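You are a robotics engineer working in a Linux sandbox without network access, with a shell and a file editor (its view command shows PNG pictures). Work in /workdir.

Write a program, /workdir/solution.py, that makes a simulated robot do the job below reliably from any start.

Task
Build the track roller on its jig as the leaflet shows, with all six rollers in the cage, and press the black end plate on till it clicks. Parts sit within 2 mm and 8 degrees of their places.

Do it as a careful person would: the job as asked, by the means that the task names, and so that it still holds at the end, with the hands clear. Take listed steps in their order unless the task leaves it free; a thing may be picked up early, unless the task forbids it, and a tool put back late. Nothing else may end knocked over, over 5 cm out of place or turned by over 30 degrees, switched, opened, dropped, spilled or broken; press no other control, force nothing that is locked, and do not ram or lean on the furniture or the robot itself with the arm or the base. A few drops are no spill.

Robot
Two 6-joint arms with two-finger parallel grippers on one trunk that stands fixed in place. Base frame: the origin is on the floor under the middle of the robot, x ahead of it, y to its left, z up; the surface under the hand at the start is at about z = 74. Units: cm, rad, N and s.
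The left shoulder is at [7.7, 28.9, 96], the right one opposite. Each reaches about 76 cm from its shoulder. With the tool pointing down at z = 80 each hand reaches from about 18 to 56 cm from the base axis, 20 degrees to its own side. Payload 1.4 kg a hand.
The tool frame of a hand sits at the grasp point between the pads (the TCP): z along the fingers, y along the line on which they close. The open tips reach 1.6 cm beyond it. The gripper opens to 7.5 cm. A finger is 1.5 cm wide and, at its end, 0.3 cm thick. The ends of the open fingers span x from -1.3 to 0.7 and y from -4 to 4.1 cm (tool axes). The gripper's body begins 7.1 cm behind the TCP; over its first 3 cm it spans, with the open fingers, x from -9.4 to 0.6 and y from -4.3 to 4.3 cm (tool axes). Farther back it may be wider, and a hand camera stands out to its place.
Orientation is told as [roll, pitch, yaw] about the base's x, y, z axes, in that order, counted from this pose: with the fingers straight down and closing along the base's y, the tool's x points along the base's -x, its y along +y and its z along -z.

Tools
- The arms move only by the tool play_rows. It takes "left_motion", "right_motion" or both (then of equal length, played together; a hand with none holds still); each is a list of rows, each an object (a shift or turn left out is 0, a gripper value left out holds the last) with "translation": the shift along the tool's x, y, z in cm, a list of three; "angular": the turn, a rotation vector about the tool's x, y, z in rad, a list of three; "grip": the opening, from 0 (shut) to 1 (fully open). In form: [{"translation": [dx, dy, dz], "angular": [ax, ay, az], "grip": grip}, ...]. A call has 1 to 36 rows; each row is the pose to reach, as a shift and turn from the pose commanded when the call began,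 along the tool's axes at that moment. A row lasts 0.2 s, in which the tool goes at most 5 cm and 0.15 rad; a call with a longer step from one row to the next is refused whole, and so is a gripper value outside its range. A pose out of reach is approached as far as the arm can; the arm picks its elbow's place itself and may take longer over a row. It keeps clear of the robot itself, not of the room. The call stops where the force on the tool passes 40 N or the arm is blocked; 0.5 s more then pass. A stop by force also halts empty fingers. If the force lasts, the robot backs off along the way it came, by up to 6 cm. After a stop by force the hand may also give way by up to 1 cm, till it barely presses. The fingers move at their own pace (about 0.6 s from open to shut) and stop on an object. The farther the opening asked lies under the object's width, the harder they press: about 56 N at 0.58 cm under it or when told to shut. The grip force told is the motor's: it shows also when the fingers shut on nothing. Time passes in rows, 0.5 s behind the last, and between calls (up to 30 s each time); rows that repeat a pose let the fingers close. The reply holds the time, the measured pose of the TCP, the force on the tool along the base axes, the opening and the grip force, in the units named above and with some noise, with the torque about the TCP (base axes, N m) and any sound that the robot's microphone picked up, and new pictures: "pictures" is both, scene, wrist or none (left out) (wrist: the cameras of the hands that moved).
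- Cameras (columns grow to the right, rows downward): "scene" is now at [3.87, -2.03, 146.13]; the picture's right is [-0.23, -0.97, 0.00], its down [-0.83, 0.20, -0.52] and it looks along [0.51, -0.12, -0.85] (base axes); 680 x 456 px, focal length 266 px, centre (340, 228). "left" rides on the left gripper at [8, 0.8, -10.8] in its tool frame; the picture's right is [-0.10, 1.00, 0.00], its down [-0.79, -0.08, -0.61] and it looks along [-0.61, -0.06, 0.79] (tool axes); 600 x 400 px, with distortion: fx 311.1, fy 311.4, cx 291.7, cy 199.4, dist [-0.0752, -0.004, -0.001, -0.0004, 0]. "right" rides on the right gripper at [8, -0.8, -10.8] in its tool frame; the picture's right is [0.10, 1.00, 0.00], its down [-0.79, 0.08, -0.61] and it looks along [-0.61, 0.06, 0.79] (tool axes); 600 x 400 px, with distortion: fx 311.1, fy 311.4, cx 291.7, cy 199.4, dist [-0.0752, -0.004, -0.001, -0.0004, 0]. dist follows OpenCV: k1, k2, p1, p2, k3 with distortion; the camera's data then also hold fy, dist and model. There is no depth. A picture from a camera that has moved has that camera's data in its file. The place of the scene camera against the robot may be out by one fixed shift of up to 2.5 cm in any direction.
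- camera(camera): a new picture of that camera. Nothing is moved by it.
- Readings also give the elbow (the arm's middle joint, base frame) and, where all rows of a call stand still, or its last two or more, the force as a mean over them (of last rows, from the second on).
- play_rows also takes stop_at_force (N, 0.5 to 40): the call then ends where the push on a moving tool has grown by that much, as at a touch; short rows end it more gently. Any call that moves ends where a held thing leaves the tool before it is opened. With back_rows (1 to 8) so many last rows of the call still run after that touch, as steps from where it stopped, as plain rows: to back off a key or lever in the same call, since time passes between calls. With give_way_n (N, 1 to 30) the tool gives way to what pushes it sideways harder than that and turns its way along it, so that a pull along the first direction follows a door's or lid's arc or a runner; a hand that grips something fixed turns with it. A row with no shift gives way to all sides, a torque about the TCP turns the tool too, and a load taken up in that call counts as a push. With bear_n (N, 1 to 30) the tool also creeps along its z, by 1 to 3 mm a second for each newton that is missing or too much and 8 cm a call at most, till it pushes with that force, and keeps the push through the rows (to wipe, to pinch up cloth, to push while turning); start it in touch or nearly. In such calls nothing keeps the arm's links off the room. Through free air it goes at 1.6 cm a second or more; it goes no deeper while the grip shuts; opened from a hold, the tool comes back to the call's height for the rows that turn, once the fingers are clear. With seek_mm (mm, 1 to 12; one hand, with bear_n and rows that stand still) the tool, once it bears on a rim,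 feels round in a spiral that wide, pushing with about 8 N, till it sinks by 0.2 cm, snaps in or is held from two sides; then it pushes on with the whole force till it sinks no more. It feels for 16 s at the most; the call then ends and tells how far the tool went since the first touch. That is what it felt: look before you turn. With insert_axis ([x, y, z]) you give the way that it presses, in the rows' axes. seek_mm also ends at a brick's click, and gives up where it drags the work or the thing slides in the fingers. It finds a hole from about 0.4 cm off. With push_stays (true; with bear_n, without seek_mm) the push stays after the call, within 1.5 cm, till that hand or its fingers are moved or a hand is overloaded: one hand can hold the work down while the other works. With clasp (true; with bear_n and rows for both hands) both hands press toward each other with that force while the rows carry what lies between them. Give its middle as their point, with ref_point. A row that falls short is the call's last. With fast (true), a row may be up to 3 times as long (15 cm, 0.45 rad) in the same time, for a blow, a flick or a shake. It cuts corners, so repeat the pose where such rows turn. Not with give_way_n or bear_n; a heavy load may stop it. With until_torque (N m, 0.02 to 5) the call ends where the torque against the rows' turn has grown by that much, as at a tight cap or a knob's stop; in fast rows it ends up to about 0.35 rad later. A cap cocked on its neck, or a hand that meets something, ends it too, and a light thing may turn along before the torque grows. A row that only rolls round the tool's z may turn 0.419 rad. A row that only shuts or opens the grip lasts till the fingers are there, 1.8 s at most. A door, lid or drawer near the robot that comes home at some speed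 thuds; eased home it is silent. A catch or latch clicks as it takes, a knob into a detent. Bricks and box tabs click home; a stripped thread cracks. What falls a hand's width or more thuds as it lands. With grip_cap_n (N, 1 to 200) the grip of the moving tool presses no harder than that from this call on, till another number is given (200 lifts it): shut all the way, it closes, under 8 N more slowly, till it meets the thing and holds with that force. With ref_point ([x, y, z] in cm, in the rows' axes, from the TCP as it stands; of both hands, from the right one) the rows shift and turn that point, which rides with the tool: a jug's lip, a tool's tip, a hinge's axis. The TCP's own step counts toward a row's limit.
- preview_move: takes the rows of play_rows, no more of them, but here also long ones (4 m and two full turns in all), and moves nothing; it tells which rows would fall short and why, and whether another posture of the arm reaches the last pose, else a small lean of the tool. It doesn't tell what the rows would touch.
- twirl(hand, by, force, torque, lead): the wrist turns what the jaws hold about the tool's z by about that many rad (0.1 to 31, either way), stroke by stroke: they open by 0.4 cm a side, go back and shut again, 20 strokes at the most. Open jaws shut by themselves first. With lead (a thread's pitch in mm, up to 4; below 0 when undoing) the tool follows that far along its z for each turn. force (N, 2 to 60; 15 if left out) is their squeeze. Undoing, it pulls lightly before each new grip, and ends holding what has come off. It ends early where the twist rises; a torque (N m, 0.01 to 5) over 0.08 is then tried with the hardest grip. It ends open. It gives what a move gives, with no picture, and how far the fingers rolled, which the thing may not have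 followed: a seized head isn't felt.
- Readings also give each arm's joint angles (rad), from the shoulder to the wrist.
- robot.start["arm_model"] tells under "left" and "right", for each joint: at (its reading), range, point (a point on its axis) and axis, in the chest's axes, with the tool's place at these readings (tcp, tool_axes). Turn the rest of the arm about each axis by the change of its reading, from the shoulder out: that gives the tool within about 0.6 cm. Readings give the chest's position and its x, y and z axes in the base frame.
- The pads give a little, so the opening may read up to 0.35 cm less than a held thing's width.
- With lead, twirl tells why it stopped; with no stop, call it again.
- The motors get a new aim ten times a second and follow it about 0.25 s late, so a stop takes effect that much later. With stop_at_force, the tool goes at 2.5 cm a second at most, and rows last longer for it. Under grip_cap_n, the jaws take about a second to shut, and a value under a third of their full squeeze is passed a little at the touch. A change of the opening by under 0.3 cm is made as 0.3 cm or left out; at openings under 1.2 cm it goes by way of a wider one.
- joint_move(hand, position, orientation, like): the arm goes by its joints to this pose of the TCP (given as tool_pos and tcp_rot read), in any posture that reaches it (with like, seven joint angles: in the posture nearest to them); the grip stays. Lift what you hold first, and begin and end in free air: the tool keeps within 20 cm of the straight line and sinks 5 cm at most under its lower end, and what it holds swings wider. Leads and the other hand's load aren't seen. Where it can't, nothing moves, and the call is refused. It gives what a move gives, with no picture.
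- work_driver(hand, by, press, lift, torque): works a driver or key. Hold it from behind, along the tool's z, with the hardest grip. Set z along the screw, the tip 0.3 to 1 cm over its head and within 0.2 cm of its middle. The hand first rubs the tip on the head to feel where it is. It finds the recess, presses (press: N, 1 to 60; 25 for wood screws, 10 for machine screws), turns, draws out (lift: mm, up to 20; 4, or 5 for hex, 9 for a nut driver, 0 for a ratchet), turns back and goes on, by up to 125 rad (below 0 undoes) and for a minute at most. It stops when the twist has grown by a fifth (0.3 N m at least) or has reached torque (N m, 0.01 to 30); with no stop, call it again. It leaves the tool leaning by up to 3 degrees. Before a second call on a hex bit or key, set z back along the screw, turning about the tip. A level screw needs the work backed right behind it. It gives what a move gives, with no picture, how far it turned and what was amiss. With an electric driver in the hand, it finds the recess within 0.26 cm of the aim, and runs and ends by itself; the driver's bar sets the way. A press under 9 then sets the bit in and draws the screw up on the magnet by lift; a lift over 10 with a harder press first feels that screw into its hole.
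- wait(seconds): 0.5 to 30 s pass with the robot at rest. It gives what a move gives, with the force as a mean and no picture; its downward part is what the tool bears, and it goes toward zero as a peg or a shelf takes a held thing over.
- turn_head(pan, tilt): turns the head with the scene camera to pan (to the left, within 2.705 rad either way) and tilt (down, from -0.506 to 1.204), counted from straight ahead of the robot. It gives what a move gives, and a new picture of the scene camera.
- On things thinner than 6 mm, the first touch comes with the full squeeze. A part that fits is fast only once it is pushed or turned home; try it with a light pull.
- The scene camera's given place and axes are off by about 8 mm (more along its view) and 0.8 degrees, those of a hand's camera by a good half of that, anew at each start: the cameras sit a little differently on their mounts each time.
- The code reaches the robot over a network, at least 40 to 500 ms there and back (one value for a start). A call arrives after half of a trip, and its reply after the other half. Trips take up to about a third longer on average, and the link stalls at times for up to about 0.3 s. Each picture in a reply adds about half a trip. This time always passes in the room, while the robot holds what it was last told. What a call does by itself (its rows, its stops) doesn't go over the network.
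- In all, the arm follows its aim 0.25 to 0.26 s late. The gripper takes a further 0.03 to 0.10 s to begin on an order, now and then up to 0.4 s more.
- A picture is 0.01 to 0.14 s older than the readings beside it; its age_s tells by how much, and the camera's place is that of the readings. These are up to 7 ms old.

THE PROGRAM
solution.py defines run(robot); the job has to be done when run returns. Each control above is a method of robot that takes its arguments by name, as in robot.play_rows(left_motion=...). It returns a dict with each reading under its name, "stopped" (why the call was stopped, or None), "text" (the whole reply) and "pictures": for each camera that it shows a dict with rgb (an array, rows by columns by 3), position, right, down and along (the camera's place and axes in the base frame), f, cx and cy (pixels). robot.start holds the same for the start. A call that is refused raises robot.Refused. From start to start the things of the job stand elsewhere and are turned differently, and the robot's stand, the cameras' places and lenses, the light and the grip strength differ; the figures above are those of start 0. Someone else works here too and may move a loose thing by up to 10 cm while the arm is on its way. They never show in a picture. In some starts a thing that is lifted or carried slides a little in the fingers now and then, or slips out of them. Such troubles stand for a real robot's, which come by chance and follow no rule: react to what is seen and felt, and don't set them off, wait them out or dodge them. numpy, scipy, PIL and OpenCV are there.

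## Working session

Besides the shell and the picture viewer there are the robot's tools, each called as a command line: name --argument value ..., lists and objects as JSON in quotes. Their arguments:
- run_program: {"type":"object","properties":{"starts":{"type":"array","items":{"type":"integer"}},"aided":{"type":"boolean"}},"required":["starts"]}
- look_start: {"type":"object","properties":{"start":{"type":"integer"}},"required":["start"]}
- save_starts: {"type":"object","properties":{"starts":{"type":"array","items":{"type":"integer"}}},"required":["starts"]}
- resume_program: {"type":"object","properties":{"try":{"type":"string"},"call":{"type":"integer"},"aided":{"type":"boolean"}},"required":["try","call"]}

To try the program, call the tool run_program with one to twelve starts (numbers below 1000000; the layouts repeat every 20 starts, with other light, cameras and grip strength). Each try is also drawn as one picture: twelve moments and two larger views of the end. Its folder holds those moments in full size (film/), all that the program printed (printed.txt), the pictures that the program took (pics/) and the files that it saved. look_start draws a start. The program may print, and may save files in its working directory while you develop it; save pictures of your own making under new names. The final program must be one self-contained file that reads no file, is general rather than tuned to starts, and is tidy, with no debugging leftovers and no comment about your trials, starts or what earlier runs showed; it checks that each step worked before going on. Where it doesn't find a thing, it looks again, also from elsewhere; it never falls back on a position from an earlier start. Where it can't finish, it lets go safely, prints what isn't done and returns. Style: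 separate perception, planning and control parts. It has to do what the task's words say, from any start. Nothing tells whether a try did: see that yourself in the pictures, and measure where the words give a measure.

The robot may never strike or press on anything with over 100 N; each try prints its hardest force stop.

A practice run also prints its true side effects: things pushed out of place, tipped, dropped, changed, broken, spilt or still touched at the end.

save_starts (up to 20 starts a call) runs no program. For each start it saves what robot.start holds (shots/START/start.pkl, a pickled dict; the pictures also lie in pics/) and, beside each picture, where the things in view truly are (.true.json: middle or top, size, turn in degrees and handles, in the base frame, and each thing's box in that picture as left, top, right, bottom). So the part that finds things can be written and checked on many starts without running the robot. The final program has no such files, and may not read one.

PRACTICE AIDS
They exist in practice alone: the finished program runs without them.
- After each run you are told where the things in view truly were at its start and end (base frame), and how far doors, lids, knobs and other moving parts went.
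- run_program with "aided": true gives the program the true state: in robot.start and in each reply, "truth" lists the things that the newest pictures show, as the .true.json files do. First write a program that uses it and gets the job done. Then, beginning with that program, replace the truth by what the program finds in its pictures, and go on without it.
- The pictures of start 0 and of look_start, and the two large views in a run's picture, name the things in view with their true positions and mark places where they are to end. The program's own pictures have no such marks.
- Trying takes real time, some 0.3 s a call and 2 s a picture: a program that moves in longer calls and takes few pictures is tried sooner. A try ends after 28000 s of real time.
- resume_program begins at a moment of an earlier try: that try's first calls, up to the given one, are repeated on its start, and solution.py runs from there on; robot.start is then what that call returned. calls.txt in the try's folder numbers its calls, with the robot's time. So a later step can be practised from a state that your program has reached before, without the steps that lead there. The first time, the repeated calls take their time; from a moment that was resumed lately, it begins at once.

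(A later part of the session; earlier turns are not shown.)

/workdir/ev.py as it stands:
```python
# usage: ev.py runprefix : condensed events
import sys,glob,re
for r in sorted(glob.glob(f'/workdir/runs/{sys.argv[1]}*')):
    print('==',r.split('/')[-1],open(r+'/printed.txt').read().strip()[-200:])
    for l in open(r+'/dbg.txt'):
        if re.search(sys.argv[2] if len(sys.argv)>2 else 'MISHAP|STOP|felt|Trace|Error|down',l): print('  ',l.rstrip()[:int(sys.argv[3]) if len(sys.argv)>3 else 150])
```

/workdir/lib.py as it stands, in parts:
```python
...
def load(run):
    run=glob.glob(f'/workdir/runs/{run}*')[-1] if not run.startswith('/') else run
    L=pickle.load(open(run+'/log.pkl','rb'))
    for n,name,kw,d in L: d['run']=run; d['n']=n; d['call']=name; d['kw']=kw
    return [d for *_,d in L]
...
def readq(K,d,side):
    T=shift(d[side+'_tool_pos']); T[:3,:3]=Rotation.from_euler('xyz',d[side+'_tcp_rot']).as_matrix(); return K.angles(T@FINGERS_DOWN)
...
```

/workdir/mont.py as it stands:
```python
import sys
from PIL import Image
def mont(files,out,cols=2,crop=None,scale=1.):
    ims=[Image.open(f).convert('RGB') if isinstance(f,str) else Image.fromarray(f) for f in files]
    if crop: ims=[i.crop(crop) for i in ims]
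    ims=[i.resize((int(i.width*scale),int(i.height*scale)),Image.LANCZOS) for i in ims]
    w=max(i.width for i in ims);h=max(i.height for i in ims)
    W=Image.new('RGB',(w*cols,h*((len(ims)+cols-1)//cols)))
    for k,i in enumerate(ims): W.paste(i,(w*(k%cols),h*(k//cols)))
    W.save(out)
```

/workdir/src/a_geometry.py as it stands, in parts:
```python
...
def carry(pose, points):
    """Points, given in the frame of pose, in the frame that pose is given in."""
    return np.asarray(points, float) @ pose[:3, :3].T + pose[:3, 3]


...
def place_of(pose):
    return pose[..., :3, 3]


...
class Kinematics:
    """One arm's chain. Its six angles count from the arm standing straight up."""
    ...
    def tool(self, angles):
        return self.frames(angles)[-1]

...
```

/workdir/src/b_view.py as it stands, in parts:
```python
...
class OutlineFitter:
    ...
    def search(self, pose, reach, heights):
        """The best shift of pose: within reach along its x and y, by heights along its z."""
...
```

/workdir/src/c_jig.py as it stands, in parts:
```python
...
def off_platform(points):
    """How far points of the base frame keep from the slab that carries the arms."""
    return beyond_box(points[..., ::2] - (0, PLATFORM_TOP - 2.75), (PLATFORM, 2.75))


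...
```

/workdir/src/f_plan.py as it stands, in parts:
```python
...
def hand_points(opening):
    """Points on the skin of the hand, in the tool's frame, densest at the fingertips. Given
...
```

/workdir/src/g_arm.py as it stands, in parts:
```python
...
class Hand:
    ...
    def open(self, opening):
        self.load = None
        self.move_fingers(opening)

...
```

run_program --starts '[1864,1804,1824,1844,1884,1904,1924,1944]' --aided true

```text
start 1864: the program ran to its end; ended at 1298 s after 453 calls; force stops 0; side effects: none; picture: runs/048_start1864/film.png
truly, at the start (base frame, cm): flanged inner race middle [44.1, -28.2, 75.8], turned -156.0 degrees; brass cage middle [42.4, 4.7, 74.9], turned 153.0 degrees; steel tyre middle [33.3, 3.5, 75.2], turned 74.0 degrees; bearing roller middle [51.2, -17.0, 75.0], turned 131.0 degrees; bearing roller middle [32.1, -27.2, 75.0], turned -135.0 degrees; bearing roller middle [50.4, -0.2, 75.0], turned 174.0 degrees; bearing roller middle [46.1, -20.5, 75.0], turned 173.0 degrees; bearing roller middle [24.6, 0.1, 75.0], turned -124.0 degrees; black end plate middle [45.3, -13.0, 74.4], turned -12.0 degrees; roller block middle [32.3, -20.0, 74.6], turned -90.0 degrees; green steel type middle [34.9, -35.3, 77.0], turned -90.0 degrees; purple steel type middle [39.7, -35.3, 77.0], turned -90.0 degrees; red steel type middle [34.9, -39.7, 77.0], turned 0.0 degrees; type block middle [37.3, -37.5, 75.1], turned -90.0 degrees; white steel type middle [39.7, -39.7, 77.0], turned -180.0 degrees; blue hose plug middle [32.9, 26.4, 74.7], turned -180.0 degrees
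truly, at the end (base frame, cm): flanged inner race middle [33.8, -6.5, 77.8], turned -116.0 degrees; steel tyre middle [33.8, -6.5, 77.7], turned 54.0 degrees; bearing roller middle [33.8, -8.2, 77.8], turned 87.0 degrees; black end plate middle [33.8, -6.5, 79.3], turned 7.0 degrees; red hose plug middle [28.4, 41.9, 74.7], turned -180.0 degrees; red steel type middle [34.9, -39.7, 77.0], turned 0.0 degrees; green steel type middle [34.9, -35.3, 77.0], turned -90.0 degrees; white steel type middle [39.7, -39.7, 77.0], turned -180.0 degrees; green hose plug middle [23.9, 28.9, 74.7], turned -180.0 degrees; type block middle [37.3, -37.5, 75.1], turned -90.0 degrees; purple steel type middle [39.7, -35.3, 77.0], turned -90.0 degrees; yellow hose plug middle [37.4, 39.9, 74.7], turned -180.0 degrees; blue steel type middle [34.9, -66.3, 77.0], turned 0.0 degrees; blue hose plug middle [32.9, 26.4, 74.7], turned -180.0 degrees; brass wedge middle [45.8, -58.0, 77.2], turned -90.0 degrees; yellow steel type middle [39.7, -66.3, 77.0], turned -90.0 degrees
The track roller is built.

start 1804: the program ran to its end; ended at 1801 s after 651 calls; force stops 0; side effects: none; picture: runs/048_start1804/film.png
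truly, at the start (base frame, cm): flanged inner race middle [44.1, -28.2, 75.8], turned -156.0 degrees; brass cage middle [42.4, 4.7, 74.9], turned 153.0 degrees; steel tyre middle [33.3, 3.5, 75.2], turned 74.0 degrees; bearing roller middle [51.2, -17.0, 75.0], turned 131.0 degrees; bearing roller middle [32.1, -27.2, 75.0], turned -135.0 degrees; bearing roller middle [50.4, -0.2, 75.0], turned 174.0 degrees; bearing roller middle [46.1, -20.5, 75.0], turned 173.0 degrees; bearing roller middle [24.6, 0.1, 75.0], turned -124.0 degrees; black end plate middle [45.3, -13.0, 74.4], turned -12.0 degrees; roller block middle [32.3, -20.0, 74.6], turned -90.0 degrees; green steel type middle [34.9, -35.3, 77.0], turned -90.0 degrees; purple steel type middle [39.7, -35.3, 77.0], turned -90.0 degrees; red steel type middle [34.9, -39.7, 77.0], turned 0.0 degrees; type block middle [37.3, -37.5, 75.1], turned -90.0 degrees; white steel type middle [39.7, -39.7, 77.0], turned -180.0 degrees; blue hose plug middle [32.9, 26.4, 74.7], turned -180.0 degrees
truly, at the end (base frame, cm): flanged inner race middle [33.8, -6.5, 77.8], turned -115.0 degrees; brass cage middle [33.7, -6.5, 77.4], turned 150.0 degrees; steel tyre middle [33.7, -6.5, 77.7], turned 55.0 degrees; bearing roller middle [32.2, -5.7, 77.8], turned -9.0 degrees; bearing roller middle [35.2, -7.4, 77.8], turned 107.0 degrees; bearing roller middle [32.3, -7.4, 77.8], turned 173.0 degrees; bearing roller middle [35.2, -5.7, 77.8], turned -118.0 degrees; bearing roller middle [33.7, -4.8, 77.8], turned -112.0 degrees; black end plate middle [45.3, -13.0, 74.4], turned -12.0 degrees; red hose plug middle [28.4, 41.9, 74.7], turned -180.0 degrees; red steel type middle [34.9, -39.7, 77.0], turned 0.0 degrees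; green steel type middle [34.9, -35.3, 77.0], turned -90.0 degrees; white steel type middle [39.7, -39.7, 77.0], turned -180.0 degrees; type block middle [37.3, -37.5, 75.1], turned -90.0 degrees; green hose plug middle [23.9, 28.9, 74.7], turned -180.0 degrees; purple steel type middle [39.7, -35.3, 77.0], turned -90.0 degrees
Not done: no roller is to be found; not fitted: 1 x roller, 1 x end plate.

start 1824: the program ran to its end; ended at 1341 s after 495 calls; force stops 0; side effects: none; picture: runs/048_start1824/film.png
truly, at the start (base frame, cm): flanged inner race middle [44.1, -28.2, 75.8], turned -156.0 degrees; brass cage middle [42.4, 4.7, 74.9], turned 153.0 degrees; steel tyre middle [33.3, 3.5, 75.2], turned 74.0 degrees; bearing roller middle [51.2, -17.0, 75.0], turned 131.0 degrees; bearing roller middle [32.1, -27.2, 75.0], turned -135.0 degrees; bearing roller middle [50.4, -0.2, 75.0], turned 174.0 degrees; bearing roller middle [46.1, -20.5, 75.0], turned 173.0 degrees; bearing roller middle [24.6, 0.1, 75.0], turned -124.0 degrees; black end plate middle [45.3, -13.0, 74.4], turned -12.0 degrees; green steel type middle [34.9, -35.3, 77.0], turned -90.0 degrees; purple steel type middle [39.7, -35.3, 77.0], turned -90.0 degrees; red steel type middle [34.9, -39.7, 77.0], turned 0.0 degrees; white steel type middle [39.7, -39.7, 77.0], turned -180.0 degrees; type block middle [37.3, -37.5, 75.1], turned -90.0 degrees; roller block middle [32.3, -20.0, 74.6], turned -90.0 degrees; blue hose plug middle [32.9, 26.4, 74.7], turned -180.0 degrees
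truly, at the end (base frame, cm): flanged inner race middle [33.8, -6.5, 77.8], turned -115.0 degrees; steel tyre middle [33.7, -6.6, 77.7], turned 54.0 degrees; bearing roller middle [33.8, -8.2, 77.8], turned 85.0 degrees; black end plate middle [33.8, -6.5, 79.3], turned 8.0 degrees; red hose plug middle [28.4, 41.9, 74.7], turned -180.0 degrees; red steel type middle [34.9, -39.7, 77.0], turned 0.0 degrees; green steel type middle [34.9, -35.3, 77.0], turned -90.0 degrees; white steel type middle [39.7, -39.7, 77.0], turned -180.0 degrees; green hose plug middle [23.9, 28.9, 74.7], turned -180.0 degrees; type block middle [37.3, -37.5, 75.1], turned -90.0 degrees; yellow hose plug middle [37.4, 39.9, 74.7], turned -180.0 degrees; purple steel type middle [39.7, -35.3, 77.0], turned -90.0 degrees; blue steel type middle [34.9, -66.3, 77.0], turned 0.0 degrees; blue hose plug middle [32.9, 26.4, 74.7], turned -180.0 degrees; brass wedge middle [45.8, -58.0, 77.2], turned -90.0 degrees; yellow steel type middle [39.7, -66.3, 77.0], turned -90.0 degrees
The track roller is built.

start 1844: the program ran to its end; ended at 1976 s after 699 calls; force stops 0; side effects: none; picture: runs/048_start1844/film.png
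truly, at the start (base frame, cm): flanged inner race middle [44.1, -28.2, 75.8], turned -156.0 degrees; brass cage middle [42.4, 4.7, 74.9], turned 153.0 degrees; steel tyre middle [33.3, 3.5, 75.2], turned 74.0 degrees; bearing roller middle [51.2, -17.0, 75.0], turned 131.0 degrees; bearing roller middle [32.1, -27.2, 75.0], turned -135.0 degrees; bearing roller middle [50.4, -0.2, 75.0], turned 174.0 degrees; bearing roller middle [46.1, -20.5, 75.0], turned 173.0 degrees; bearing roller middle [24.6, 0.1, 75.0], turned -124.0 degrees; black end plate middle [45.3, -13.0, 74.4], turned -12.0 degrees; blue hose plug middle [32.9, 26.4, 74.7], turned -180.0 degrees; roller block middle [32.3, -20.0, 74.6], turned -90.0 degrees; green hose plug middle [23.9, 28.9, 74.7], turned -180.0 degrees; green steel type middle [34.9, -35.3, 77.0], turned -90.0 degrees; purple steel type middle [39.7, -35.3, 77.0], turned -90.0 degrees; red steel type middle [34.9, -39.7, 77.0], turned 0.0 degrees; type block middle [37.3, -37.5, 75.1], turned -90.0 degrees
truly, at the end (base frame, cm): flanged inner race middle [33.8, -6.5, 77.8], turned -116.0 degrees; brass cage middle [33.8, -6.5, 77.4], turned 149.0 degrees; steel tyre middle [33.8, -6.4, 77.7], turned 53.0 degrees; bearing roller middle [32.3, -7.3, 77.8], turned -56.0 degrees; bearing roller middle [32.3, -5.6, 77.8], turned -11.0 degrees; bearing roller middle [35.2, -7.4, 77.8], turned 105.0 degrees; bearing roller middle [33.7, -8.2, 77.8], turned 178.0 degrees; bearing roller middle [35.3, -5.7, 77.8], turned -89.0 degrees; bearing roller middle [33.8, -4.8, 77.8], turned -116.0 degrees; black end plate middle [33.8, -6.5, 79.3], turned 8.0 degrees; red hose plug middle [28.4, 41.9, 74.7], turned -180.0 degrees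; red steel type middle [34.9, -39.7, 77.0], turned 0.0 degrees; green steel type middle [34.9, -35.3, 77.0], turned -90.0 degrees; white steel type middle [39.7, -39.7, 77.0], turned -180.0 degrees; green hose plug middle [23.9, 28.9, 74.7], turned -180.0 degrees; type block middle [37.3, -37.5, 75.1], turned -90.0 degrees
The track roller is built.

start 1884: the program ran to its end; ended at 1059 s after 418 calls; force stops 0; side effects: none; picture: runs/048_start1884/film.png
truly, at the start (base frame, cm): flanged inner race middle [44.1, -28.2, 75.8], turned -156.0 degrees; brass cage middle [42.4, 4.7, 74.9], turned 153.0 degrees; steel tyre middle [33.3, 3.5, 75.2], turned 74.0 degrees; bearing roller middle [16.6, -13.6, 75.0], turned 175.0 degrees; bearing roller middle [51.2, -17.0, 75.0], turned 131.0 degrees; bearing roller middle [32.1, -27.2, 75.0], turned -135.0 degrees; bearing roller middle [50.4, -0.2, 75.0], turned 174.0 degrees; bearing roller middle [46.1, -20.5, 75.0], turned 173.0 degrees; bearing roller middle [24.6, 0.1, 75.0], turned -124.0 degrees; black end plate middle [45.3, -13.0, 74.4], turned -12.0 degrees; green steel type middle [34.9, -35.3, 77.0], turned -90.0 degrees; roller block middle [32.3, -20.0, 74.6], turned -90.0 degrees; purple steel type middle [39.7, -35.3, 77.0], turned -90.0 degrees; red steel type middle [34.9, -39.7, 77.0], turned 0.0 degrees; white steel type middle [39.7, -39.7, 77.0], turned -180.0 degrees; type block middle [37.3, -37.5, 75.1], turned -90.0 degrees
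truly, at the end (base frame, cm): flanged inner race middle [33.8, -6.5, 77.8], turned -114.0 degrees; brass cage middle [33.8, -6.5, 77.4], turned 152.0 degrees; steel tyre middle [33.7, -6.5, 77.7], turned 56.0 degrees; bearing roller middle [16.6, -13.6, 75.0], turned 175.0 degrees; bearing roller middle [33.7, -4.8, 77.8], turned -135.0 degrees; bearing roller middle [33.8, -8.1, 77.8], turned -55.0 degrees; roller block middle [32.3, -20.0, 74.6], turned -90.0 degrees; red steel type middle [34.9, -39.7, 77.0], turned 0.0 degrees; green steel type middle [34.9, -35.3, 77.0], turned -90.0 degrees; white steel type middle [39.7, -39.7, 77.0], turned -180.0 degrees; type block middle [37.3, -37.5, 75.1], turned -90.0 degrees; purple steel type middle [39.7, -35.3, 77.0], turned -90.0 degrees; blue steel type middle [34.9, -66.3, 77.0], turned 0.0 degrees; yellow steel type middle [39.7, -66.3, 77.0], turned -90.0 degrees; brass wedge middle [45.8, -58.0, 77.2], turned -90.0 degrees; orange steel type middle [34.9, -70.7, 77.0], turned -90.0 degrees
Not done: the left arm was stopped: out of reach; not fitted: 1 x roller, 1 x end plate.
The hands are not clear: the left arm was stopped: out of reach.

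start 1904: the program ran to its end; ended at 1989 s after 698 calls; force stops 0; side effects: none; picture: runs/048_start1904/film.png
truly, at the start (base frame, cm): flanged inner race middle [44.1, -28.2, 75.8], turned -156.0 degrees; brass cage middle [42.4, 4.7, 74.9], turned 153.0 degrees; steel tyre middle [33.3, 3.5, 75.2], turned 74.0 degrees; bearing roller middle [51.2, -17.0, 75.0], turned 131.0 degrees; bearing roller middle [32.1, -27.2, 75.0], turned -135.0 degrees; bearing roller middle [50.4, -0.2, 75.0], turned 174.0 degrees; bearing roller middle [46.1, -20.5, 75.0], turned 173.0 degrees; bearing roller middle [24.6, 0.1, 75.0], turned -124.0 degrees; black end plate middle [45.3, -13.0, 74.4], turned -12.0 degrees; roller block middle [32.3, -20.0, 74.6], turned -90.0 degrees; green steel type middle [34.9, -35.3, 77.0], turned -90.0 degrees; purple steel type middle [39.7, -35.3, 77.0], turned -90.0 degrees; blue hose plug middle [32.9, 26.4, 74.7], turned -180.0 degrees; red steel type middle [34.9, -39.7, 77.0], turned 0.0 degrees; type block middle [37.3, -37.5, 75.1], turned -90.0 degrees; white steel type middle [39.7, -39.7, 77.0], turned -180.0 degrees
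truly, at the end (base frame, cm): flanged inner race middle [33.8, -6.5, 77.8], turned -115.0 degrees; brass cage middle [33.8, -6.5, 77.4], turned 150.0 degrees; steel tyre middle [33.8, -6.4, 77.7], turned 55.0 degrees; bearing roller middle [35.2, -5.6, 77.8], turned -130.0 degrees; bearing roller middle [33.8, -8.1, 77.8], turned 77.0 degrees; bearing roller middle [32.4, -5.6, 77.8], turned 173.0 degrees; bearing roller middle [33.7, -4.7, 77.8], turned -28.0 degrees; black end plate middle [45.3, -13.0, 74.4], turned -12.0 degrees; red steel type middle [34.9, -39.7, 77.0], turned 0.0 degrees; red hose plug middle [28.4, 41.9, 74.7], turned -180.0 degrees; green steel type middle [34.9, -35.3, 77.0], turned -90.0 degrees; white steel type middle [39.7, -39.7, 77.0], turned -180.0 degrees; type block middle [37.3, -37.5, 75.1], turned -90.0 degrees; purple steel type middle [39.7, -35.3, 77.0], turned -90.0 degrees; green hose plug middle [23.9, 28.9, 74.7], turned -180.0 degrees; yellow hose plug middle [37.4, 39.9, 74.7], turned -180.0 degrees
Not done: no roller is to be found; not fitted: 1 x roller, 1 x end plate.

start 1924: the program ran to its end; ended at 1615 s after 575 calls; force stops 0; side effects: none; picture: runs/048_start1924/film.png
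truly, at the start (base frame, cm): flanged inner race middle [44.1, -28.2, 75.8], turned -156.0 degrees; brass cage middle [42.4, 4.7, 74.9], turned 153.0 degrees; steel tyre middle [33.3, 3.5, 75.2], turned 74.0 degrees; bearing roller middle [16.6, -13.6, 75.0], turned 175.0 degrees; bearing roller middle [51.2, -17.0, 75.0], turned 131.0 degrees; bearing roller middle [32.1, -27.2, 75.0], turned -135.0 degrees; bearing roller middle [50.4, -0.2, 75.0], turned 174.0 degrees; bearing roller middle [46.1, -20.5, 75.0], turned 173.0 degrees; bearing roller middle [24.6, 0.1, 75.0], turned -124.0 degrees; black end plate middle [45.3, -13.0, 74.4], turned -12.0 degrees; roller block middle [32.3, -20.0, 74.6], turned -90.0 degrees; green steel type middle [34.9, -35.3, 77.0], turned -90.0 degrees; purple steel type middle [39.7, -35.3, 77.0], turned -90.0 degrees; red steel type middle [34.9, -39.7, 77.0], turned 0.0 degrees; type block middle [37.3, -37.5, 75.1], turned -90.0 degrees; white steel type middle [39.7, -39.7, 77.0], turned -180.0 degrees
truly, at the end (base frame, cm): flanged inner race middle [33.8, -6.5, 77.8], turned -115.0 degrees; brass cage middle [33.7, -6.5, 77.4], turned 151.0 degrees; steel tyre middle [33.7, -6.4, 77.7], turned 55.0 degrees; bearing roller middle [32.3, -7.3, 77.8], turned -75.0 degrees; bearing roller middle [32.2, -5.7, 77.8], turned -10.0 degrees; bearing roller middle [35.2, -5.6, 77.8], turned 164.0 degrees; bearing roller middle [33.8, -8.2, 77.8], turned -56.0 degrees; bearing roller middle [33.7, -4.7, 77.8], turned -28.0 degrees; bearing roller middle [35.2, -7.3, 77.8], turned 112.0 degrees; black end plate middle [33.8, -6.5, 79.3], turned 8.0 degrees; red hose plug middle [28.4, 41.9, 74.7], turned -180.0 degrees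; red steel type middle [34.9, -39.7, 77.0], turned 0.0 degrees; green steel type middle [34.9, -35.3, 77.0], turned -90.0 degrees; white steel type middle [39.7, -39.7, 77.0], turned -180.0 degrees; green hose plug middle [23.9, 28.9, 74.7], turned -180.0 degrees; type block middle [37.3, -37.5, 75.1], turned -90.0 degrees
The track roller is built.

start 1944: the program ran to its end; ended at 1127 s after 445 calls; force stops 0; side effects: none; picture: runs/048_start1944/film.png
truly, at the start (base frame, cm): flanged inner race middle [44.1, -28.2, 75.8], turned -156.0 degrees; brass cage middle [42.4, 4.7, 74.9], turned 153.0 degrees; steel tyre middle [33.3, 3.5, 75.2], turned 74.0 degrees; bearing roller middle [16.6, -13.6, 75.0], turned 175.0 degrees; bearing roller middle [51.2, -17.0, 75.0], turned 131.0 degrees; bearing roller middle [32.1, -27.2, 75.0], turned -135.0 degrees; bearing roller middle [50.4, -0.2, 75.0], turned 174.0 degrees; bearing roller middle [46.1, -20.5, 75.0], turned 173.0 degrees; bearing roller middle [24.6, 0.1, 75.0], turned -124.0 degrees; black end plate middle [45.3, -13.0, 74.4], turned -12.0 degrees; roller block middle [32.3, -20.0, 74.6], turned -90.0 degrees; green steel type middle [34.9, -35.3, 77.0], turned -90.0 degrees; purple steel type middle [39.7, -35.3, 77.0], turned -90.0 degrees; red steel type middle [34.9, -39.7, 77.0], turned 0.0 degrees; type block middle [37.3, -37.5, 75.1], turned -90.0 degrees; white steel type middle [39.7, -39.7, 77.0], turned -180.0 degrees
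truly, at the end (base frame, cm): steel tyre middle [33.8, -6.5, 77.7], turned 53.0 degrees; bearing roller middle [33.7, -8.2, 77.8], turned 87.0 degrees; black end plate middle [33.8, -6.5, 79.3], turned 8.0 degrees; red hose plug middle [28.4, 41.9, 74.7], turned -180.0 degrees; red steel type middle [34.9, -39.7, 77.0], turned 0.0 degrees; green steel type middle [34.9, -35.3, 77.0], turned -90.0 degrees; white steel type middle [39.7, -39.7, 77.0], turned -180.0 degrees; green hose plug middle [23.9, 28.9, 74.7], turned -180.0 degrees; type block middle [37.3, -37.5, 75.1], turned -90.0 degrees; yellow hose plug middle [37.4, 39.9, 74.7], turned -180.0 degrees; purple steel type middle [39.7, -35.3, 77.0], turned -90.0 degrees; blue steel type middle [34.9, -66.3, 77.0], turned 0.0 degrees; blue hose plug middle [32.9, 26.4, 74.7], turned -180.0 degrees; brass wedge middle [45.8, -58.0, 77.2], turned -90.0 degrees; yellow steel type middle [39.7, -66.3, 77.0], turned -90.0 degrees; orange steel type middle [34.9, -70.7, 77.0], turned -90.0 degrees
The track roller is built.
```

```bash
cd /workdir; python ev.py 048 'TAKE|MISHAP|STOPPED|recognise roller \[(1|2)[0-9]\.|calibrated' 150 | grep -v 'TAKE \(inner\|cage\|tyre\)' | cut -c1-160
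```

```text
== 048_start1804 Not done: no roller is to be found; not fitted: 1 x roller, 1 x end plate.
   34 calibrated right 10 [0.4 0.6 0.7 0.3 0.4 0.1]
   66 calibrated left 10 [0.2 0.3 0.6 0.3 0.2 0.1]
   166 TAKE roller [30.7 -28.1 74.0] right 2.20 [90.0 0.0] [330.0 0.0]
   225 recognise roller [22.8 -0.6 74.0] 0.96 [[1.00 [0.0 0.1 0.0]]]
   225 TAKE roller [22.9 -0.5 74.0] right 2.10 [80.0 0.0] [90.0 0.0]
   258 TAKE roller [37.3 -27.7 74.0] right 2.10 [320.0 0.0] [30.0 0.0]
   290 TAKE roller [49.8 -17.7 74.0] right 2.00 [290.0 0.0] [150.0 0.0]
   328 TAKE roller [48.8 -0.8 74.0] left 3.70 [210.0 -12.0] [210.0 -12.0]
   556 recognise roller [26.6 -2.0 74.0] 0.30 []
== 048_start1824 The track roller is built.
   34 calibrated right 10 [0.3 0.6 0.6 0.4 0.4 0.1]
   66 calibrated left 10 [0.4 0.4 0.4 0.1 0.2 0.1]
   210 TAKE roller [45.5 -20.1 74.0] right 1.90 [290.0 0.0] [330.0 0.0]
   248 TAKE roller [31.5 -26.8 74.0] right 2.20 [90.0 0.0] [90.0 0.0]
   278 recognise roller [23.8 0.8 74.0] 0.97 [[1.00 [-0.1 0.0 0.0]]]
   278 TAKE roller [23.8 0.8 74.0] right 2.10 [80.0 0.0] [30.0 0.0]
   306 TAKE roller [50.6 -16.5 74.0] right 2.00 [290.0 0.0] [150.0 0.0]
   347 TAKE roller [49.6 0.3 74.0] left 3.80 [210.0 -12.0] [210.0 -12.0]
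   381 recognise roller [16.2 -13.4 74.0] 0.66 [[0.99 [-0.4 0.0 0.0]]]
   383 TAKE roller [15.8 -13.4 74.0] right 8.50 [0.0 -33.0] [270.0 -33.0]
   447 TAKE end plate [44.7 -12.5 74.0] right 1.70 [20.0 8.0] [40.0 8.0]
== 048_start1844 The track roller is built.
   34 calibrated right 10 [0.4 0.6 0.6 0.4 0.4 0.1]
   66 calibrated left 10 [0.4 0.4 0.4 0.2 0.2 0.1]
   163 TAKE roller [30.9 -26.9 74.0] right 2.10 [90.0 0.0] [330.0 0.0]
   213 recognise roller [23.8 0.8 74.0] 0.97 [[1.00 [-0.3 -0.1 0.0]]]
   213 TAKE roller [23.6 0.7 74.0] right 2.20 [80.0 0.0] [90.0 0.0]
   255 TAKE roller [45.1 -20.4 74.0] right 1.90 [290.0 0.0] [30.0 0.0]
   296 TAKE roller [50.2 -16.9 74.0] right 2.10 [290.0 0.0] [150.0 0.0]
   343 TAKE roller [49.5 -0.1 74.0] right 3.90 [280.0 -12.0] [280.0 -12.0]
   499 recognise roller [16.0 -13.1 74.0] 0.36 [[0.97 [-0.3 0.2 0.0]]]
   500 TAKE roller [15.7 -12.9 74.0] left 7.40 [10.0 -33.0] [210.0 -33.0]
   529 MISHAP the left arm was stopped: out of reach
   535 recognise roller [15.1 -13.2 74.1] 1.00 [[0.97 [0.3 -0.1 -0.1]]]
   535 TAKE roller [15.4 -13.3 74.0] left 9.20 [10.0 -33.0] [210.0 -33.0]
   553 MISHAP the left arm was stopped: out of reach
   559 recognise roller [15.1 -13.2 74.0] 1.00 [[0.99 [0.3 -0.1 -0.0]]]
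   559 TAKE roller [15.4 -13.3 74.0] left 11.20 [10.0 -33.0] [210.0 -33.0]
   565 MISHAP the left arm was stopped: out of reach
   571 recognise roller [15.1 -13.1 74.0] 1.00 [[0.99 [0.3 -0.1 -0.0]]]
   573 TAKE roller [15.4 -13.3 74.0] right 6.70 [0.0 -33.0] [320.0 -33.0]
   596 TAKE roller [32.2 7.6 74.0] left 2.50 [40.0 0.0] [210.0 0.0]
   643 TAKE end plate [44.3 -12.7 74.0] right 2.20 [20.0 8.0] [40.0 8.0]
== 048_start1864 The track roller is built.
   34 calibrated right 10 [0.3 0.6 0.6 0.4 0.4 0.1]
   66 calibrated left 10 [0.4 0.4 0.2 0.4 0.2 0.1]
   167 TAKE roller [46.3 -22.1 74.0] right 2.00 [290.0 0.0] [330.0 0.0]
   202 TAKE roller [32.1 -28.6 74.0] right 2.20 [90.0 0.0] [90.0 0.0]
   235 TAKE roller [51.4 -18.6 74.0] right 2.00 [290.0 0.0] [30.0 0.0]
   269 recognise roller [24.8 -1.0 74.0] 0.95 [[1.00 [0.0 0.0 0.0]]]
   269 TAKE roller [24.9 -1.0 74.0] right 2.30 [80.0 0.0] [150.0 0.0]
   302 TAKE roller [50.7 -1.7 74.0] left 3.70 [80.0 -12.0] [210.0 -12.0]
   339 recognise roller [16.6 -14.4 74.0] 0.78 [[0.98 [0.0 -0.6 0.0]]]
   341 TAKE roller [16.6 -14.9 74.0] right 8.50 [0.0 -33.0] [270.0 -33.0]
   395 TAKE end plate [45.5 -14.4 74.0] right 1.70 [20.0 8.0] [40.0 8.0]
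== 048_start1884 Not done: the left arm was stopped: out of reach; not fitted: 1 x roller, 1 x end plate.
The hands are not clear: the left arm was stopped: out of reach.
   34 calibrated right 10 [0.3 0.7 0.7 0.5 0.5 0.1]
   66 calibrated left 10 [0.3 0.4 0.5 0.2 0.2 0.1]
   160 recognise roller [24.8 1.6 74.0] 1.00 [[1.00 [-0.2 -0.1 0.0]]]
   160 TAKE roller [24.7 1.5 74.0] right 2.20 [80.0 0.0] [330.0 0.0]
   192 TAKE roller [32.7 -25.9 74.0] right 2.30 [90.0 0.0] [90.0 0.0]
   226 TAKE roller [51.7 -15.5 74.0] right 2.10 [110.0 0.0] [30.0 0.0]
   255 TAKE roller [46.6 -19.0 74.0] right 2.10 [90.0 0.0] [150.0 0.0]
   291 TAKE roller [50.6 1.4 74.0] right 3.70 [150.0 -12.0] [280.0 -12.0]
   322 recognise roller [16.8 -12.2 74.0] 0.76 [[0.98 [0.1 0.0 0.0]]]
   323 TAKE roller [16.9 -12.3 74.0] left 7.60 [10.0 -33.0] [210.0 -33.0]
   333 MISHAP the left arm was stopped: out of reach
   339 recognise roller [16.5 -12.5 74.1] 1.00 [[0.99 [0.3 -0.1 -0.1]]]
   339 TAKE roller [16.7 -12.7 74.0] left 9.80 [10.0 -33.0] [210.0 -33.0]
   358 MISHAP the left arm was stopped: out of reach
   364 recognise roller [16.6 -12.6 74.0] 1.00 [[1.00 [0.2 -0.1 -0.0]]]
   364 TAKE roller [16.7 -12.7 74.0] left 11.80 [10.0 -33.0] [210.0 -33.0]
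   365 MISHAP the left arm was stopped: out of reach
   367 MISHAP the left arm was stopped: out of reach
   369 MISHAP the left arm was stopped: out of reach
   371 MISHAP the left arm was stopped: out of reach
   373 MISHAP the left arm was stopped: out of reach
   375 MISHAP the left arm was stopped: out of reach
   377 MISHAP the left arm was stopped: out of reach
   379 MISHAP the left arm was stopped: out of reach
   381 MISHAP the left arm was stopped: out of reach
   383 MISHAP the left arm was stopped: out of reach
   385 MISHAP the left arm was stopped: out of reach
   388 MISHAP the left arm was stopped: out of reach
   391 MISHAP the left arm was stopped: out of reach
   394 MISHAP the left arm was stopped: out of reach
   397 MISHAP the left arm was stopped: out of reach
   400 MISHAP the left arm was stopped: out of reach
   403 MISHAP the left arm was stopped: out of reach
   406 MISHAP the left arm was stopped: out of reach
   409 MISHAP the left arm was stopped: out of reach
   412 MISHAP the left arm was stopped: out of reach
   415 MISHAP the left arm was stopped: out of reach
   418 MISHAP the left arm was stopped: out of reach
== 048_start1904 Not done: no roller is to be found; not fitted: 1 x roller, 1 x end plate.
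   34 calibrated right 10 [0.3 0.5 0.7 0.3 0.4 0.1]
   66 calibrated left 10 [0.4 0.5 0.4 0.2 0.2 0.1]
   170 recognise roller [23.0 0.6 74.0] 0.97 [[0.99 [0.0 0.0 0.0]]]
   170 TAKE roller [23.1 0.6 74.0] right 2.10 [80.0 0.0] [330.0 0.0]
   213 TAKE roller [44.4 -20.6 74.0] right 1.90 [290.0 0.0] [90.0 0.0]
   245 TAKE roller [49.5 -17.1 74.0] right 1.90 [290.0 0.0] [30.0 0.0]
   279 TAKE roller [48.9 -0.3 74.0] right 2.80 [150.0 0.0] [150.0 0.0]
   313 recognise roller [21.2 -31.2 74.0] 0.85 [[1.00 [0.1 -0.3 0.0]]]
   313 TAKE roller [21.4 -31.5 74.0] right 3.70 [70.0 -12.0] [280.0 -12.0]
== 048_start1924 The track roller is built.
   34 calibrated right 10 [0.2 0.6 0.5 0.4 0.5 0.1]
   66 calibrated left 10 [0.4 0.4 0.3 0.4 0.3 0.1]
   165 recognise roller [24.8 -1.0 74.0] 1.00 [[1.00 [-0.1 -0.1 0.0]]]
   165 TAKE roller [24.8 -1.0 74.0] right 2.20 [90.0 0.0] [330.0 0.0]
   199 TAKE roller [46.5 -21.9 74.0] right 2.00 [290.0 0.0] [90.0 0.0]
   231 TAKE roller [32.5 -28.6 74.0] right 2.20 [90.0 0.0] [30.0 0.0]
   275 TAKE roller [51.6 -18.4 74.0] right 2.10 [290.0 0.0] [150.0 0.0]
   316 TAKE roller [50.7 -1.5 74.0] right 3.80 [150.0 -12.0] [280.0 -12.0]
   351 recognise roller [16.8 -14.8 74.0] 0.83 [[0.99 [0.2 -0.1 0.0]]]
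   352 TAKE roller [16.9 -14.9 74.0] left 7.30 [10.0 -33.0] [210.0 -33.0]
   381 MISHAP the left arm was stopped: out of reach
   387 recognise roller [16.5 -15.1 74.1] 1.00 [[0.96 [0.3 -0.1 -0.1]]]
   387 TAKE roller [16.7 -15.1 74.0] left 9.20 [10.0 -33.0] [210.0 -33.0]
   413 MISHAP the left arm was stopped: out of reach
   419 recognise roller [16.5 -15.1 74.0] 1.00 [[0.98 [0.3 -0.1 -0.0]]]
   419 TAKE roller [16.8 -15.1 74.0] left 11.20 [10.0 -33.0] [210.0 -33.0]
   446 MISHAP the left arm was stopped: out of reach
   452 recognise roller [16.5 -15.1 74.0] 1.00 [[0.97 [0.3 -0.1 -0.0]]]
   454 TAKE roller [16.8 -15.1 74.0] right 6.70 [0.0 -33.0] [310.0 -33.0]
   476 TAKE roller [36.0 6.2 74.0] left 2.60 [50.0 0.0] [210.0 0.0]
   527 TAKE end plate [45.6 -14.2 74.0] right 2.20 [20.0 8.0] [40.0 8.0]
== 048_start1944 The track roller is built.
   34 calibrated right 10 [0.4 0.5 0.8 0.4 0.4 0.1]
   66 calibrated left 10 [0.3 0.5 0.3 0.2 0.3 0.1]
   169 TAKE roller [31.7 -24.6 74.0] right 2.20 [90.0 0.0] [330.0 0.0]
   205 recognise roller [24.0 3.0 74.0] 1.00 [[1.00 [-0.1 -0.1 0.0]]]
   205 TAKE roller [24.0 2.9 74.0] right 2.10 [80.0 0.0] [90.0 0.0]
   245 TAKE roller [45.7 -17.9 74.0] right 1.90 [290.0 0.0] [30.0 0.0]
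   280 TAKE roller [50.7 -14.4 74.0] right 2.00 [280.0 0.0] [150.0 0.0]
   321 TAKE roller [49.8 2.5 74.0] left 3.70 [210.0 -12.0] [210.0 -12.0]
   354 recognise roller [16.2 -11.2 74.0] 0.73 [[1.00 [-0.2 0.1 0.0]]]
   356 TAKE roller [15.9 -11.1 74.0] right 8.50 [0.0 -33.0] [270.0 -33.0]
   400 TAKE end plate [44.9 -10.4 74.0] right 1.70 [20.0 8.0] [40.0 8.0]
```

```bash
cd /workdir; cat > t85.py <<'E'
from lib import *
L=load(sys.argv[1]); side=sys.argv[2]; K=Kinematics(L[0],side)
for n in range(int(sys.argv[3]),int(sys.argv[4])):
    d=L[n]; rows=d['kw'].get(side+'_motion',[])
    t=[l for l in d['text'].splitlines() if 'reach' in l or 'short' in l or 'clear' in l or 'itself' in l]
    print(n,len(rows),np.round(rows[-1]['translation'],1) if rows else '',d[side+'_tool_pos'],readq(K,d,side).round(2),d[side+'_elbow'],d['stopped'],(t[0][:int(sys.argv[5])] if t else ''))
E
python t85.py 048_start1884 left 322 345 330; python t85.py 048_start1884 left 357 374 330
```

```text
322 0  [18.44, 47.92, 102.18] [ 0.96 -0.17  1.56  1.59 -0.   -0.01] [4.6, 27.91, 122.01] None 
323 0  [18.44, 47.92, 102.18] [ 0.96 -0.17  1.56  1.59 -0.   -0.01] [4.6, 27.91, 122.01] None 
324 36 [ 52.1 -36.5  11.6] [20.72, -13.12, 82.72] [-0.98  1.18  0.57  1.65  0.53 -1.04] [20.61, 8.0, 105.99] None 
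325 3 [-0.9  0.5  1.6] [20.66, -13.31, 81.94] [-0.99  1.18  0.6   1.6   0.53 -1.05] [20.61, 7.9, 106.01] None 
326 3 [0. 0. 0.] [20.56, -13.21, 81.47] [-0.99  1.2   0.6   1.6   0.53 -1.05] [20.6, 7.9, 105.69] None 
327 15 [ 0.9 -0.3  2.5] [18.63, -13.32, 78.32] [-1.02  1.2   0.72  1.47  0.54 -1.08] [19.89, 7.32, 105.5] None 
328 1 [ 0. -0.  0.] [18.6, -13.35, 78.33] [-1.02  1.2   0.72  1.47  0.54 -1.09] [19.89, 7.32, 105.5] None 
329 19 [ 1.  -0.3  0.1] [18.24, -13.6, 78.77] [-1.03  1.19  0.71  1.47  0.54 -1.1 ] [19.6, 7.3, 105.81] None left hand out of reach, approached as far as the arm can: row 17 (row 17: the arm would meet the robot's body; short by 0.5 cm and 0.0 rad)
330 18 [ 0.4 -0.1  0.2] [18.36, -13.74, 79.47] [-1.03  1.19  0.7   1.49  0.54 -1.09] [19.6, 7.3, 105.91] None left hand out of reach, approached as far as the arm can: row 16 (row 16: the arm would meet the robot's body; short by 0.5 cm and 0.0 rad)
331 18 [0.  0.  0.4] [18.37, -13.77, 79.38] [-1.03  1.19  0.71  1.48  0.54 -1.09] [19.6, 7.3, 105.91] None left hand out of reach, approached as far as the arm can: row 18 (row 18: the arm would meet the robot's body; short by 0.3 cm and 0.0 rad)
332 18 [0.1 0.1 0.4] [18.41, -13.78, 79.5] [-1.03  1.18  0.71  1.48  0.54 -1.09] [19.61, 7.41, 106.1] None left hand out of reach, approached as far as the arm can: row 17 (row 17: the arm would meet the robot's body; short by 0.5 cm and 0.0 rad)
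333 18 [0.  0.1 0.4] [18.42, -13.86, 79.51] [-1.03  1.19  0.69  1.49  0.54 -1.09] [19.6, 7.31, 105.9] None left hand out of reach, approached as far as the arm can: row 17 (row 17: the arm would meet the robot's body; short by 0.4 cm and 0.0 rad)
334 6 [-0.4  0.1 -2.4] [19.16, -14.02, 81.8] [-1.02  1.19  0.59  1.6   0.54 -1.07] [19.89, 7.5, 105.9] None 
335 36 [ 6.6  1.8 -7.4] [17.97, -11.73, 91.17] [-1.3   0.88  0.59  1.72  0.18  0.9 ] [11.89, 8.5, 112.8] None 
336 13 [-3.8  0.9 -1.5] [16.65, -15.53, 93.14] [-1.43  0.75  0.75  1.62  0.02  1.74] [8.9, 10.2, 115.32] None 
337 3 [ 0. -0.  0.] [16.64, -15.34, 93.02] [-1.43  0.74  0.76  1.61  0.02  1.75] [8.91, 10.4, 115.52] None 
338 14 [ 0.3 -0.9  5.3] [16.71, -15.14, 89.96] [-1.43  0.74  0.89  1.5   0.    1.78] [8.81, 10.3, 115.41] None 
339 1 [0. 0. 0.] [16.72, -15.16, 89.95] [-1.43  0.74  0.89  1.5   0.    1.78] [8.81, 10.3, 115.41] None 
340 36 [ 1.2 -3.2  2.3] [18.34, -11.83, 87.41] [-1.07  1.1   0.49  1.76  0.44 -0.56] [18.23, 7.58, 108.01] None 
341 15 [-4.9  0.2  4. ] [20.38, -14.05, 82.14] [-1.    1.2   0.56  1.61  0.54 -1.06] [20.41, 7.61, 105.51] None 
342 3 [0. 0. 0.] [20.39, -14.04, 82.11] [-1.    1.2   0.56  1.61  0.54 -1.06] [20.41, 7.61, 105.51] None 
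343 15 [ 1.1 -0.   2.8] [18.22, -13.64, 78.0] [-1.03  1.21  0.71  1.46  0.54 -1.1 ] [19.69, 7.11, 105.31] None 
344 1 [0. 0. 0.] [18.22, -13.66, 78.0] [-1.03  1.21  0.71  1.46  0.54 -1.1 ] [19.69, 7.11, 105.31] None 
357 18 [0.  0.1 0.4] [18.41, -13.8, 79.49] [-1.03  1.18  0.7   1.49  0.54 -1.09] [19.59, 7.3, 105.98] None left hand out of reach, approached as far as the arm can: row 17 (row 17: the arm would meet the robot's body; short by 0.4 cm and 0.0 rad)
358 18 [0.  0.1 0.9] [18.51, -13.96, 79.79] [-1.03  1.18  0.69  1.5   0.54 -1.08] [19.59, 7.3, 105.98] None left hand out of reach, approached as far as the arm can: row 16 (row 16: the arm would meet the robot's body; short by 0.5 cm and 0.0 rad)
359 6 [-0.3  0.1 -2.3] [19.04, -13.92, 81.67] [-1.02  1.18  0.62  1.58  0.54 -1.08] [19.81, 7.49, 106.0] None 
360 36 [ 6.4  1.8 -7.3] [17.97, -11.78, 90.97] [-1.3   0.88  0.59  1.72  0.18  0.91] [12.0, 8.39, 112.79] None 
361 13 [-3.8  0.9 -1.5] [16.7, -15.38, 92.73] [-1.42  0.75  0.76  1.61  0.02  1.74] [8.91, 10.22, 115.32] None 
362 3 [0. 0. 0.] [16.68, -15.41, 92.74] [-1.42  0.75  0.75  1.61  0.02  1.75] [8.91, 10.22, 115.32] None 
363 14 [ 0.3 -0.7  4.9] [16.76, -15.34, 90.13] [-1.43  0.75  0.87  1.51  0.    1.78] [8.81, 10.2, 115.32] None 
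364 1 [0. 0. 0.] [16.77, -15.36, 90.12] [-1.43  0.75  0.86  1.51  0.    1.77] [8.81, 10.2, 115.32] None 
365 36 [ 1.2 -3.4  2.7] [18.12, -11.57, 87.14] [-1.08  1.09  0.5   1.75  0.43 -0.48] [17.9, 7.51, 108.2] None left hand out of reach, approached as far as the arm can: row 36 (row 36: the arm would meet the robot's body; short by 0.5 cm and 0.122 rad)
366 2 [-0.1  0.1  0.2] [18.12, -11.58, 87.14] [-1.08  1.09  0.5   1.75  0.43 -0.48] [17.9, 7.51, 108.2] None 
367 36 [ 0.9 -5.3 -4.7] [18.13, -11.58, 87.13] [-1.08  1.09  0.5   1.75  0.43 -0.48] [17.91, 7.48, 108.09] None left hand out of reach, approached as far as the arm can: row 1 (row 1: the arm would meet the robot's body; short by 0.7 cm and 0.0 rad)
368 2 [-0.1  0.1  0.3] [18.14, -11.58, 87.13] [-1.08  1.09  0.5   1.75  0.43 -0.48] [17.91, 7.48, 108.09] None 
369 29 [ 1.  -4.6 -5. ] [18.15, -11.58, 87.13] [-1.08  1.09  0.5   1.75  0.43 -0.48] [17.91, 7.48, 108.09] None left hand out of reach, approached as far as the arm can: row 1 (row 1: the arm would meet the robot's body; short by 0.7 cm and 0.0 rad)
370 2 [-0.1  0.1  0.2] [18.16, -11.58, 87.12] [-1.08  1.09  0.5   1.75  0.43 -0.48] [17.91, 7.48, 108.09] None 
371 24 [ 1.3 -1.  -5.1] [18.17, -11.58, 87.12] [-1.08  1.09  0.5   1.75  0.43 -0.48] [17.91, 7.48, 108.09] None left hand out of reach, approached as far as the arm can: row 1 (row 1: the arm would meet the robot's body; short by 0.7 cm and 0.0 rad)
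372 2 [-0.   0.1  0.2] [18.17, -11.59, 87.13] [-1.08  1.09  0.5   1.75  0.43 -0.48] [17.91, 7.48, 108.09] None 
373 32 [-2.4  0.1 -4.4] [18.18, -11.59, 87.12] [-1.08  1.09  0.5   1.75  0.43 -0.48] [17.91, 7.48, 108.09] None left hand out of reach, approached as far as the arm can: row 1 (row 1: the arm would meet the robot's body; short by 0.7 cm and 0.0 rad)
```

```bash
cd /workdir; cat > t86.py <<'E'
from lib import *
import re
# all "meet the robot's body" events in logged runs: model gap of the reached pose
res=[]
for run in sorted(glob.glob('/workdir/runs/0[234]*')):
    try: Ls=pickle.load(open(run+'/log.pkl','rb'))
    except Exception: continue
    L=[d for *_,d in Ls]
    for n,d in enumerate(L):
        t=[l for l in d['text'].splitlines() if 'out of reach' in l]
        if t:
            side=t[0].split()[0]; K=Kinematics(L[0],side); q=readq(K,d,side)
            res.append(dict(run=run[-14:],n=n,side=side,q=q,tool=K.tool(q),text=t[0],width=d[side+'_width'],rows=len(Ls[n][2].get(side+'_motion',[])),K=(K.base,)))
pickle.dump(res,open('oor.pkl','wb'))
E
time python t86.py; cat > t87.py <<'E'
from lib import *
import collections,re
R=pickle.load(open('oor.pkl','rb')); print(len(R))
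c=collections.Counter((r['run'],r['side'],re.search(r': ([^;:]*);',r['text']).group(1) if ';' in r['text'] else r['text'][50:100]) for r in R)
for k,v in c.items():
    rs=[r for r in R if r['run']==k[0] and r['side']==k[1]]; r=rs[0]
    P=hand_points(r['width']); g=off_platform(carry(r['tool'],P)); i=g.argmin()
    print(k,v,r['n'],place_of(r['tool']).round(1),r['q'].round(2),'gap %.2f'%g.min(),P[i].round(1),'w',r['width'])
E
python t87.py
```

```text
229
('s/025_start104', 'left', "the arm would meet the robot's body") 3 340 [ 18.4 -13.8  79.4] [-1.03  1.17  0.74  1.45  0.55 -1.11] gap 1.53 [0.6 1.8 0.6] w 2.71
('s/025_start144', 'left', "the arm would meet the robot's body") 3 204 [19.  37.5 92.3] [ 0.82 -0.56  2.21  1.47  0.   -1.73] gap 5.14 [-0.5  4.   1.6] w 7.5
('s/027_start245', 'left', "the arm would meet the robot's body") 5 394 [16.6 18.8 94.6] [-0.26 -0.59  2.19  1.51  0.24 -1.52] gap 7.25 [-0.5  4.   1.6] w 7.5
('s/028_start144', 'left', "the arm would meet the robot's body") 33 332 [ 18.4 -13.8  79.4] [-1.03  1.17  0.74  1.45  0.55 -1.1 ] gap 1.52 [0.6 1.8 0.6] w 2.67
('s/029_start245', 'left', 'joint 6 at its end (1 is at the shoulder)') 1 380 [42.6  3.8 81.9] [-0.7   0.76  1.19  1.23  0.02  2.05] gap 16.97 [-9.4 -4.4 -7.1] w 1.04
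('s/030_start305', 'right', "the arm would meet the robot's body") 1 841 [20.1 17.8 87.5] [ 1.23  0.87  0.75  1.35 -0.39 -1.13] gap 0.95 [-0.5  4.   1.6] w 7.5
('s/032_start404', 'left', "the arm would meet the robot's body") 30 381 [ 18.4 -13.7  79.6] [-1.03  1.16  0.74  1.46  0.55 -1.1 ] gap 1.43 [0.6 1.8 0.6] w 2.7
('s/033_start424', 'left', 'joint 4 at its end (1 is at the shoulder)') 1 1386 [ 19.1  49.1 105.2] [ 0.92 -0.04  1.32  1.76 -0.03  0.13] gap 18.17 [0.6 3.7 1.6] w 7.45
('/040_start1418', 'right', "the arm would meet the robot's body") 1 1007 [18.9 -9.4 82.9] [ 0.73  0.63  1.63  1.35 -0.29  0.53] gap 1.04 [0.6 3.9 1.6] w 7.19
('/041_start1434', 'right', "the arm would meet the robot's body") 2 1205 [ 24.4 -28.5  87.1] [ 0.   -0.3   2.27  0.96 -0.    0.33] gap 6.56 [ 0.6 -4.5 -0.5] w 7.5
('/041_start1434', 'left', "the arm would meet the robot's body") 1 1838 [21.  22.2 88.3] [-0.46 -0.2   2.15  1.14  0.02 -0.03] gap 3.10 [ 0.6 -4.   1.6] w 7.5
('/048_start1844', 'left', "the arm would meet the robot's body") 26 506 [ 18.4 -13.7  79.2] [-1.03  1.17  0.74  1.45  0.55 -1.1 ] gap 1.62 [0.6 1.9 0.6] w 2.72
('/048_start1884', 'left', "the arm would meet the robot's body") 67 329 [ 18.2 -13.6  78.8] [-1.03  1.19  0.71  1.47  0.54 -1.1 ] gap 1.74 [0.6 2.  0.1] w 2.75
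('/048_start1924', 'left', "the arm would meet the robot's body") 55 358 [ 18.3 -13.5  79.1] [-1.03  1.18  0.73  1.47  0.54 -1.09] gap 1.63 [0.6 2.  0.1] w 2.72
real	0m19.769s
user	0m15.018s
sys	0m2.454s
```

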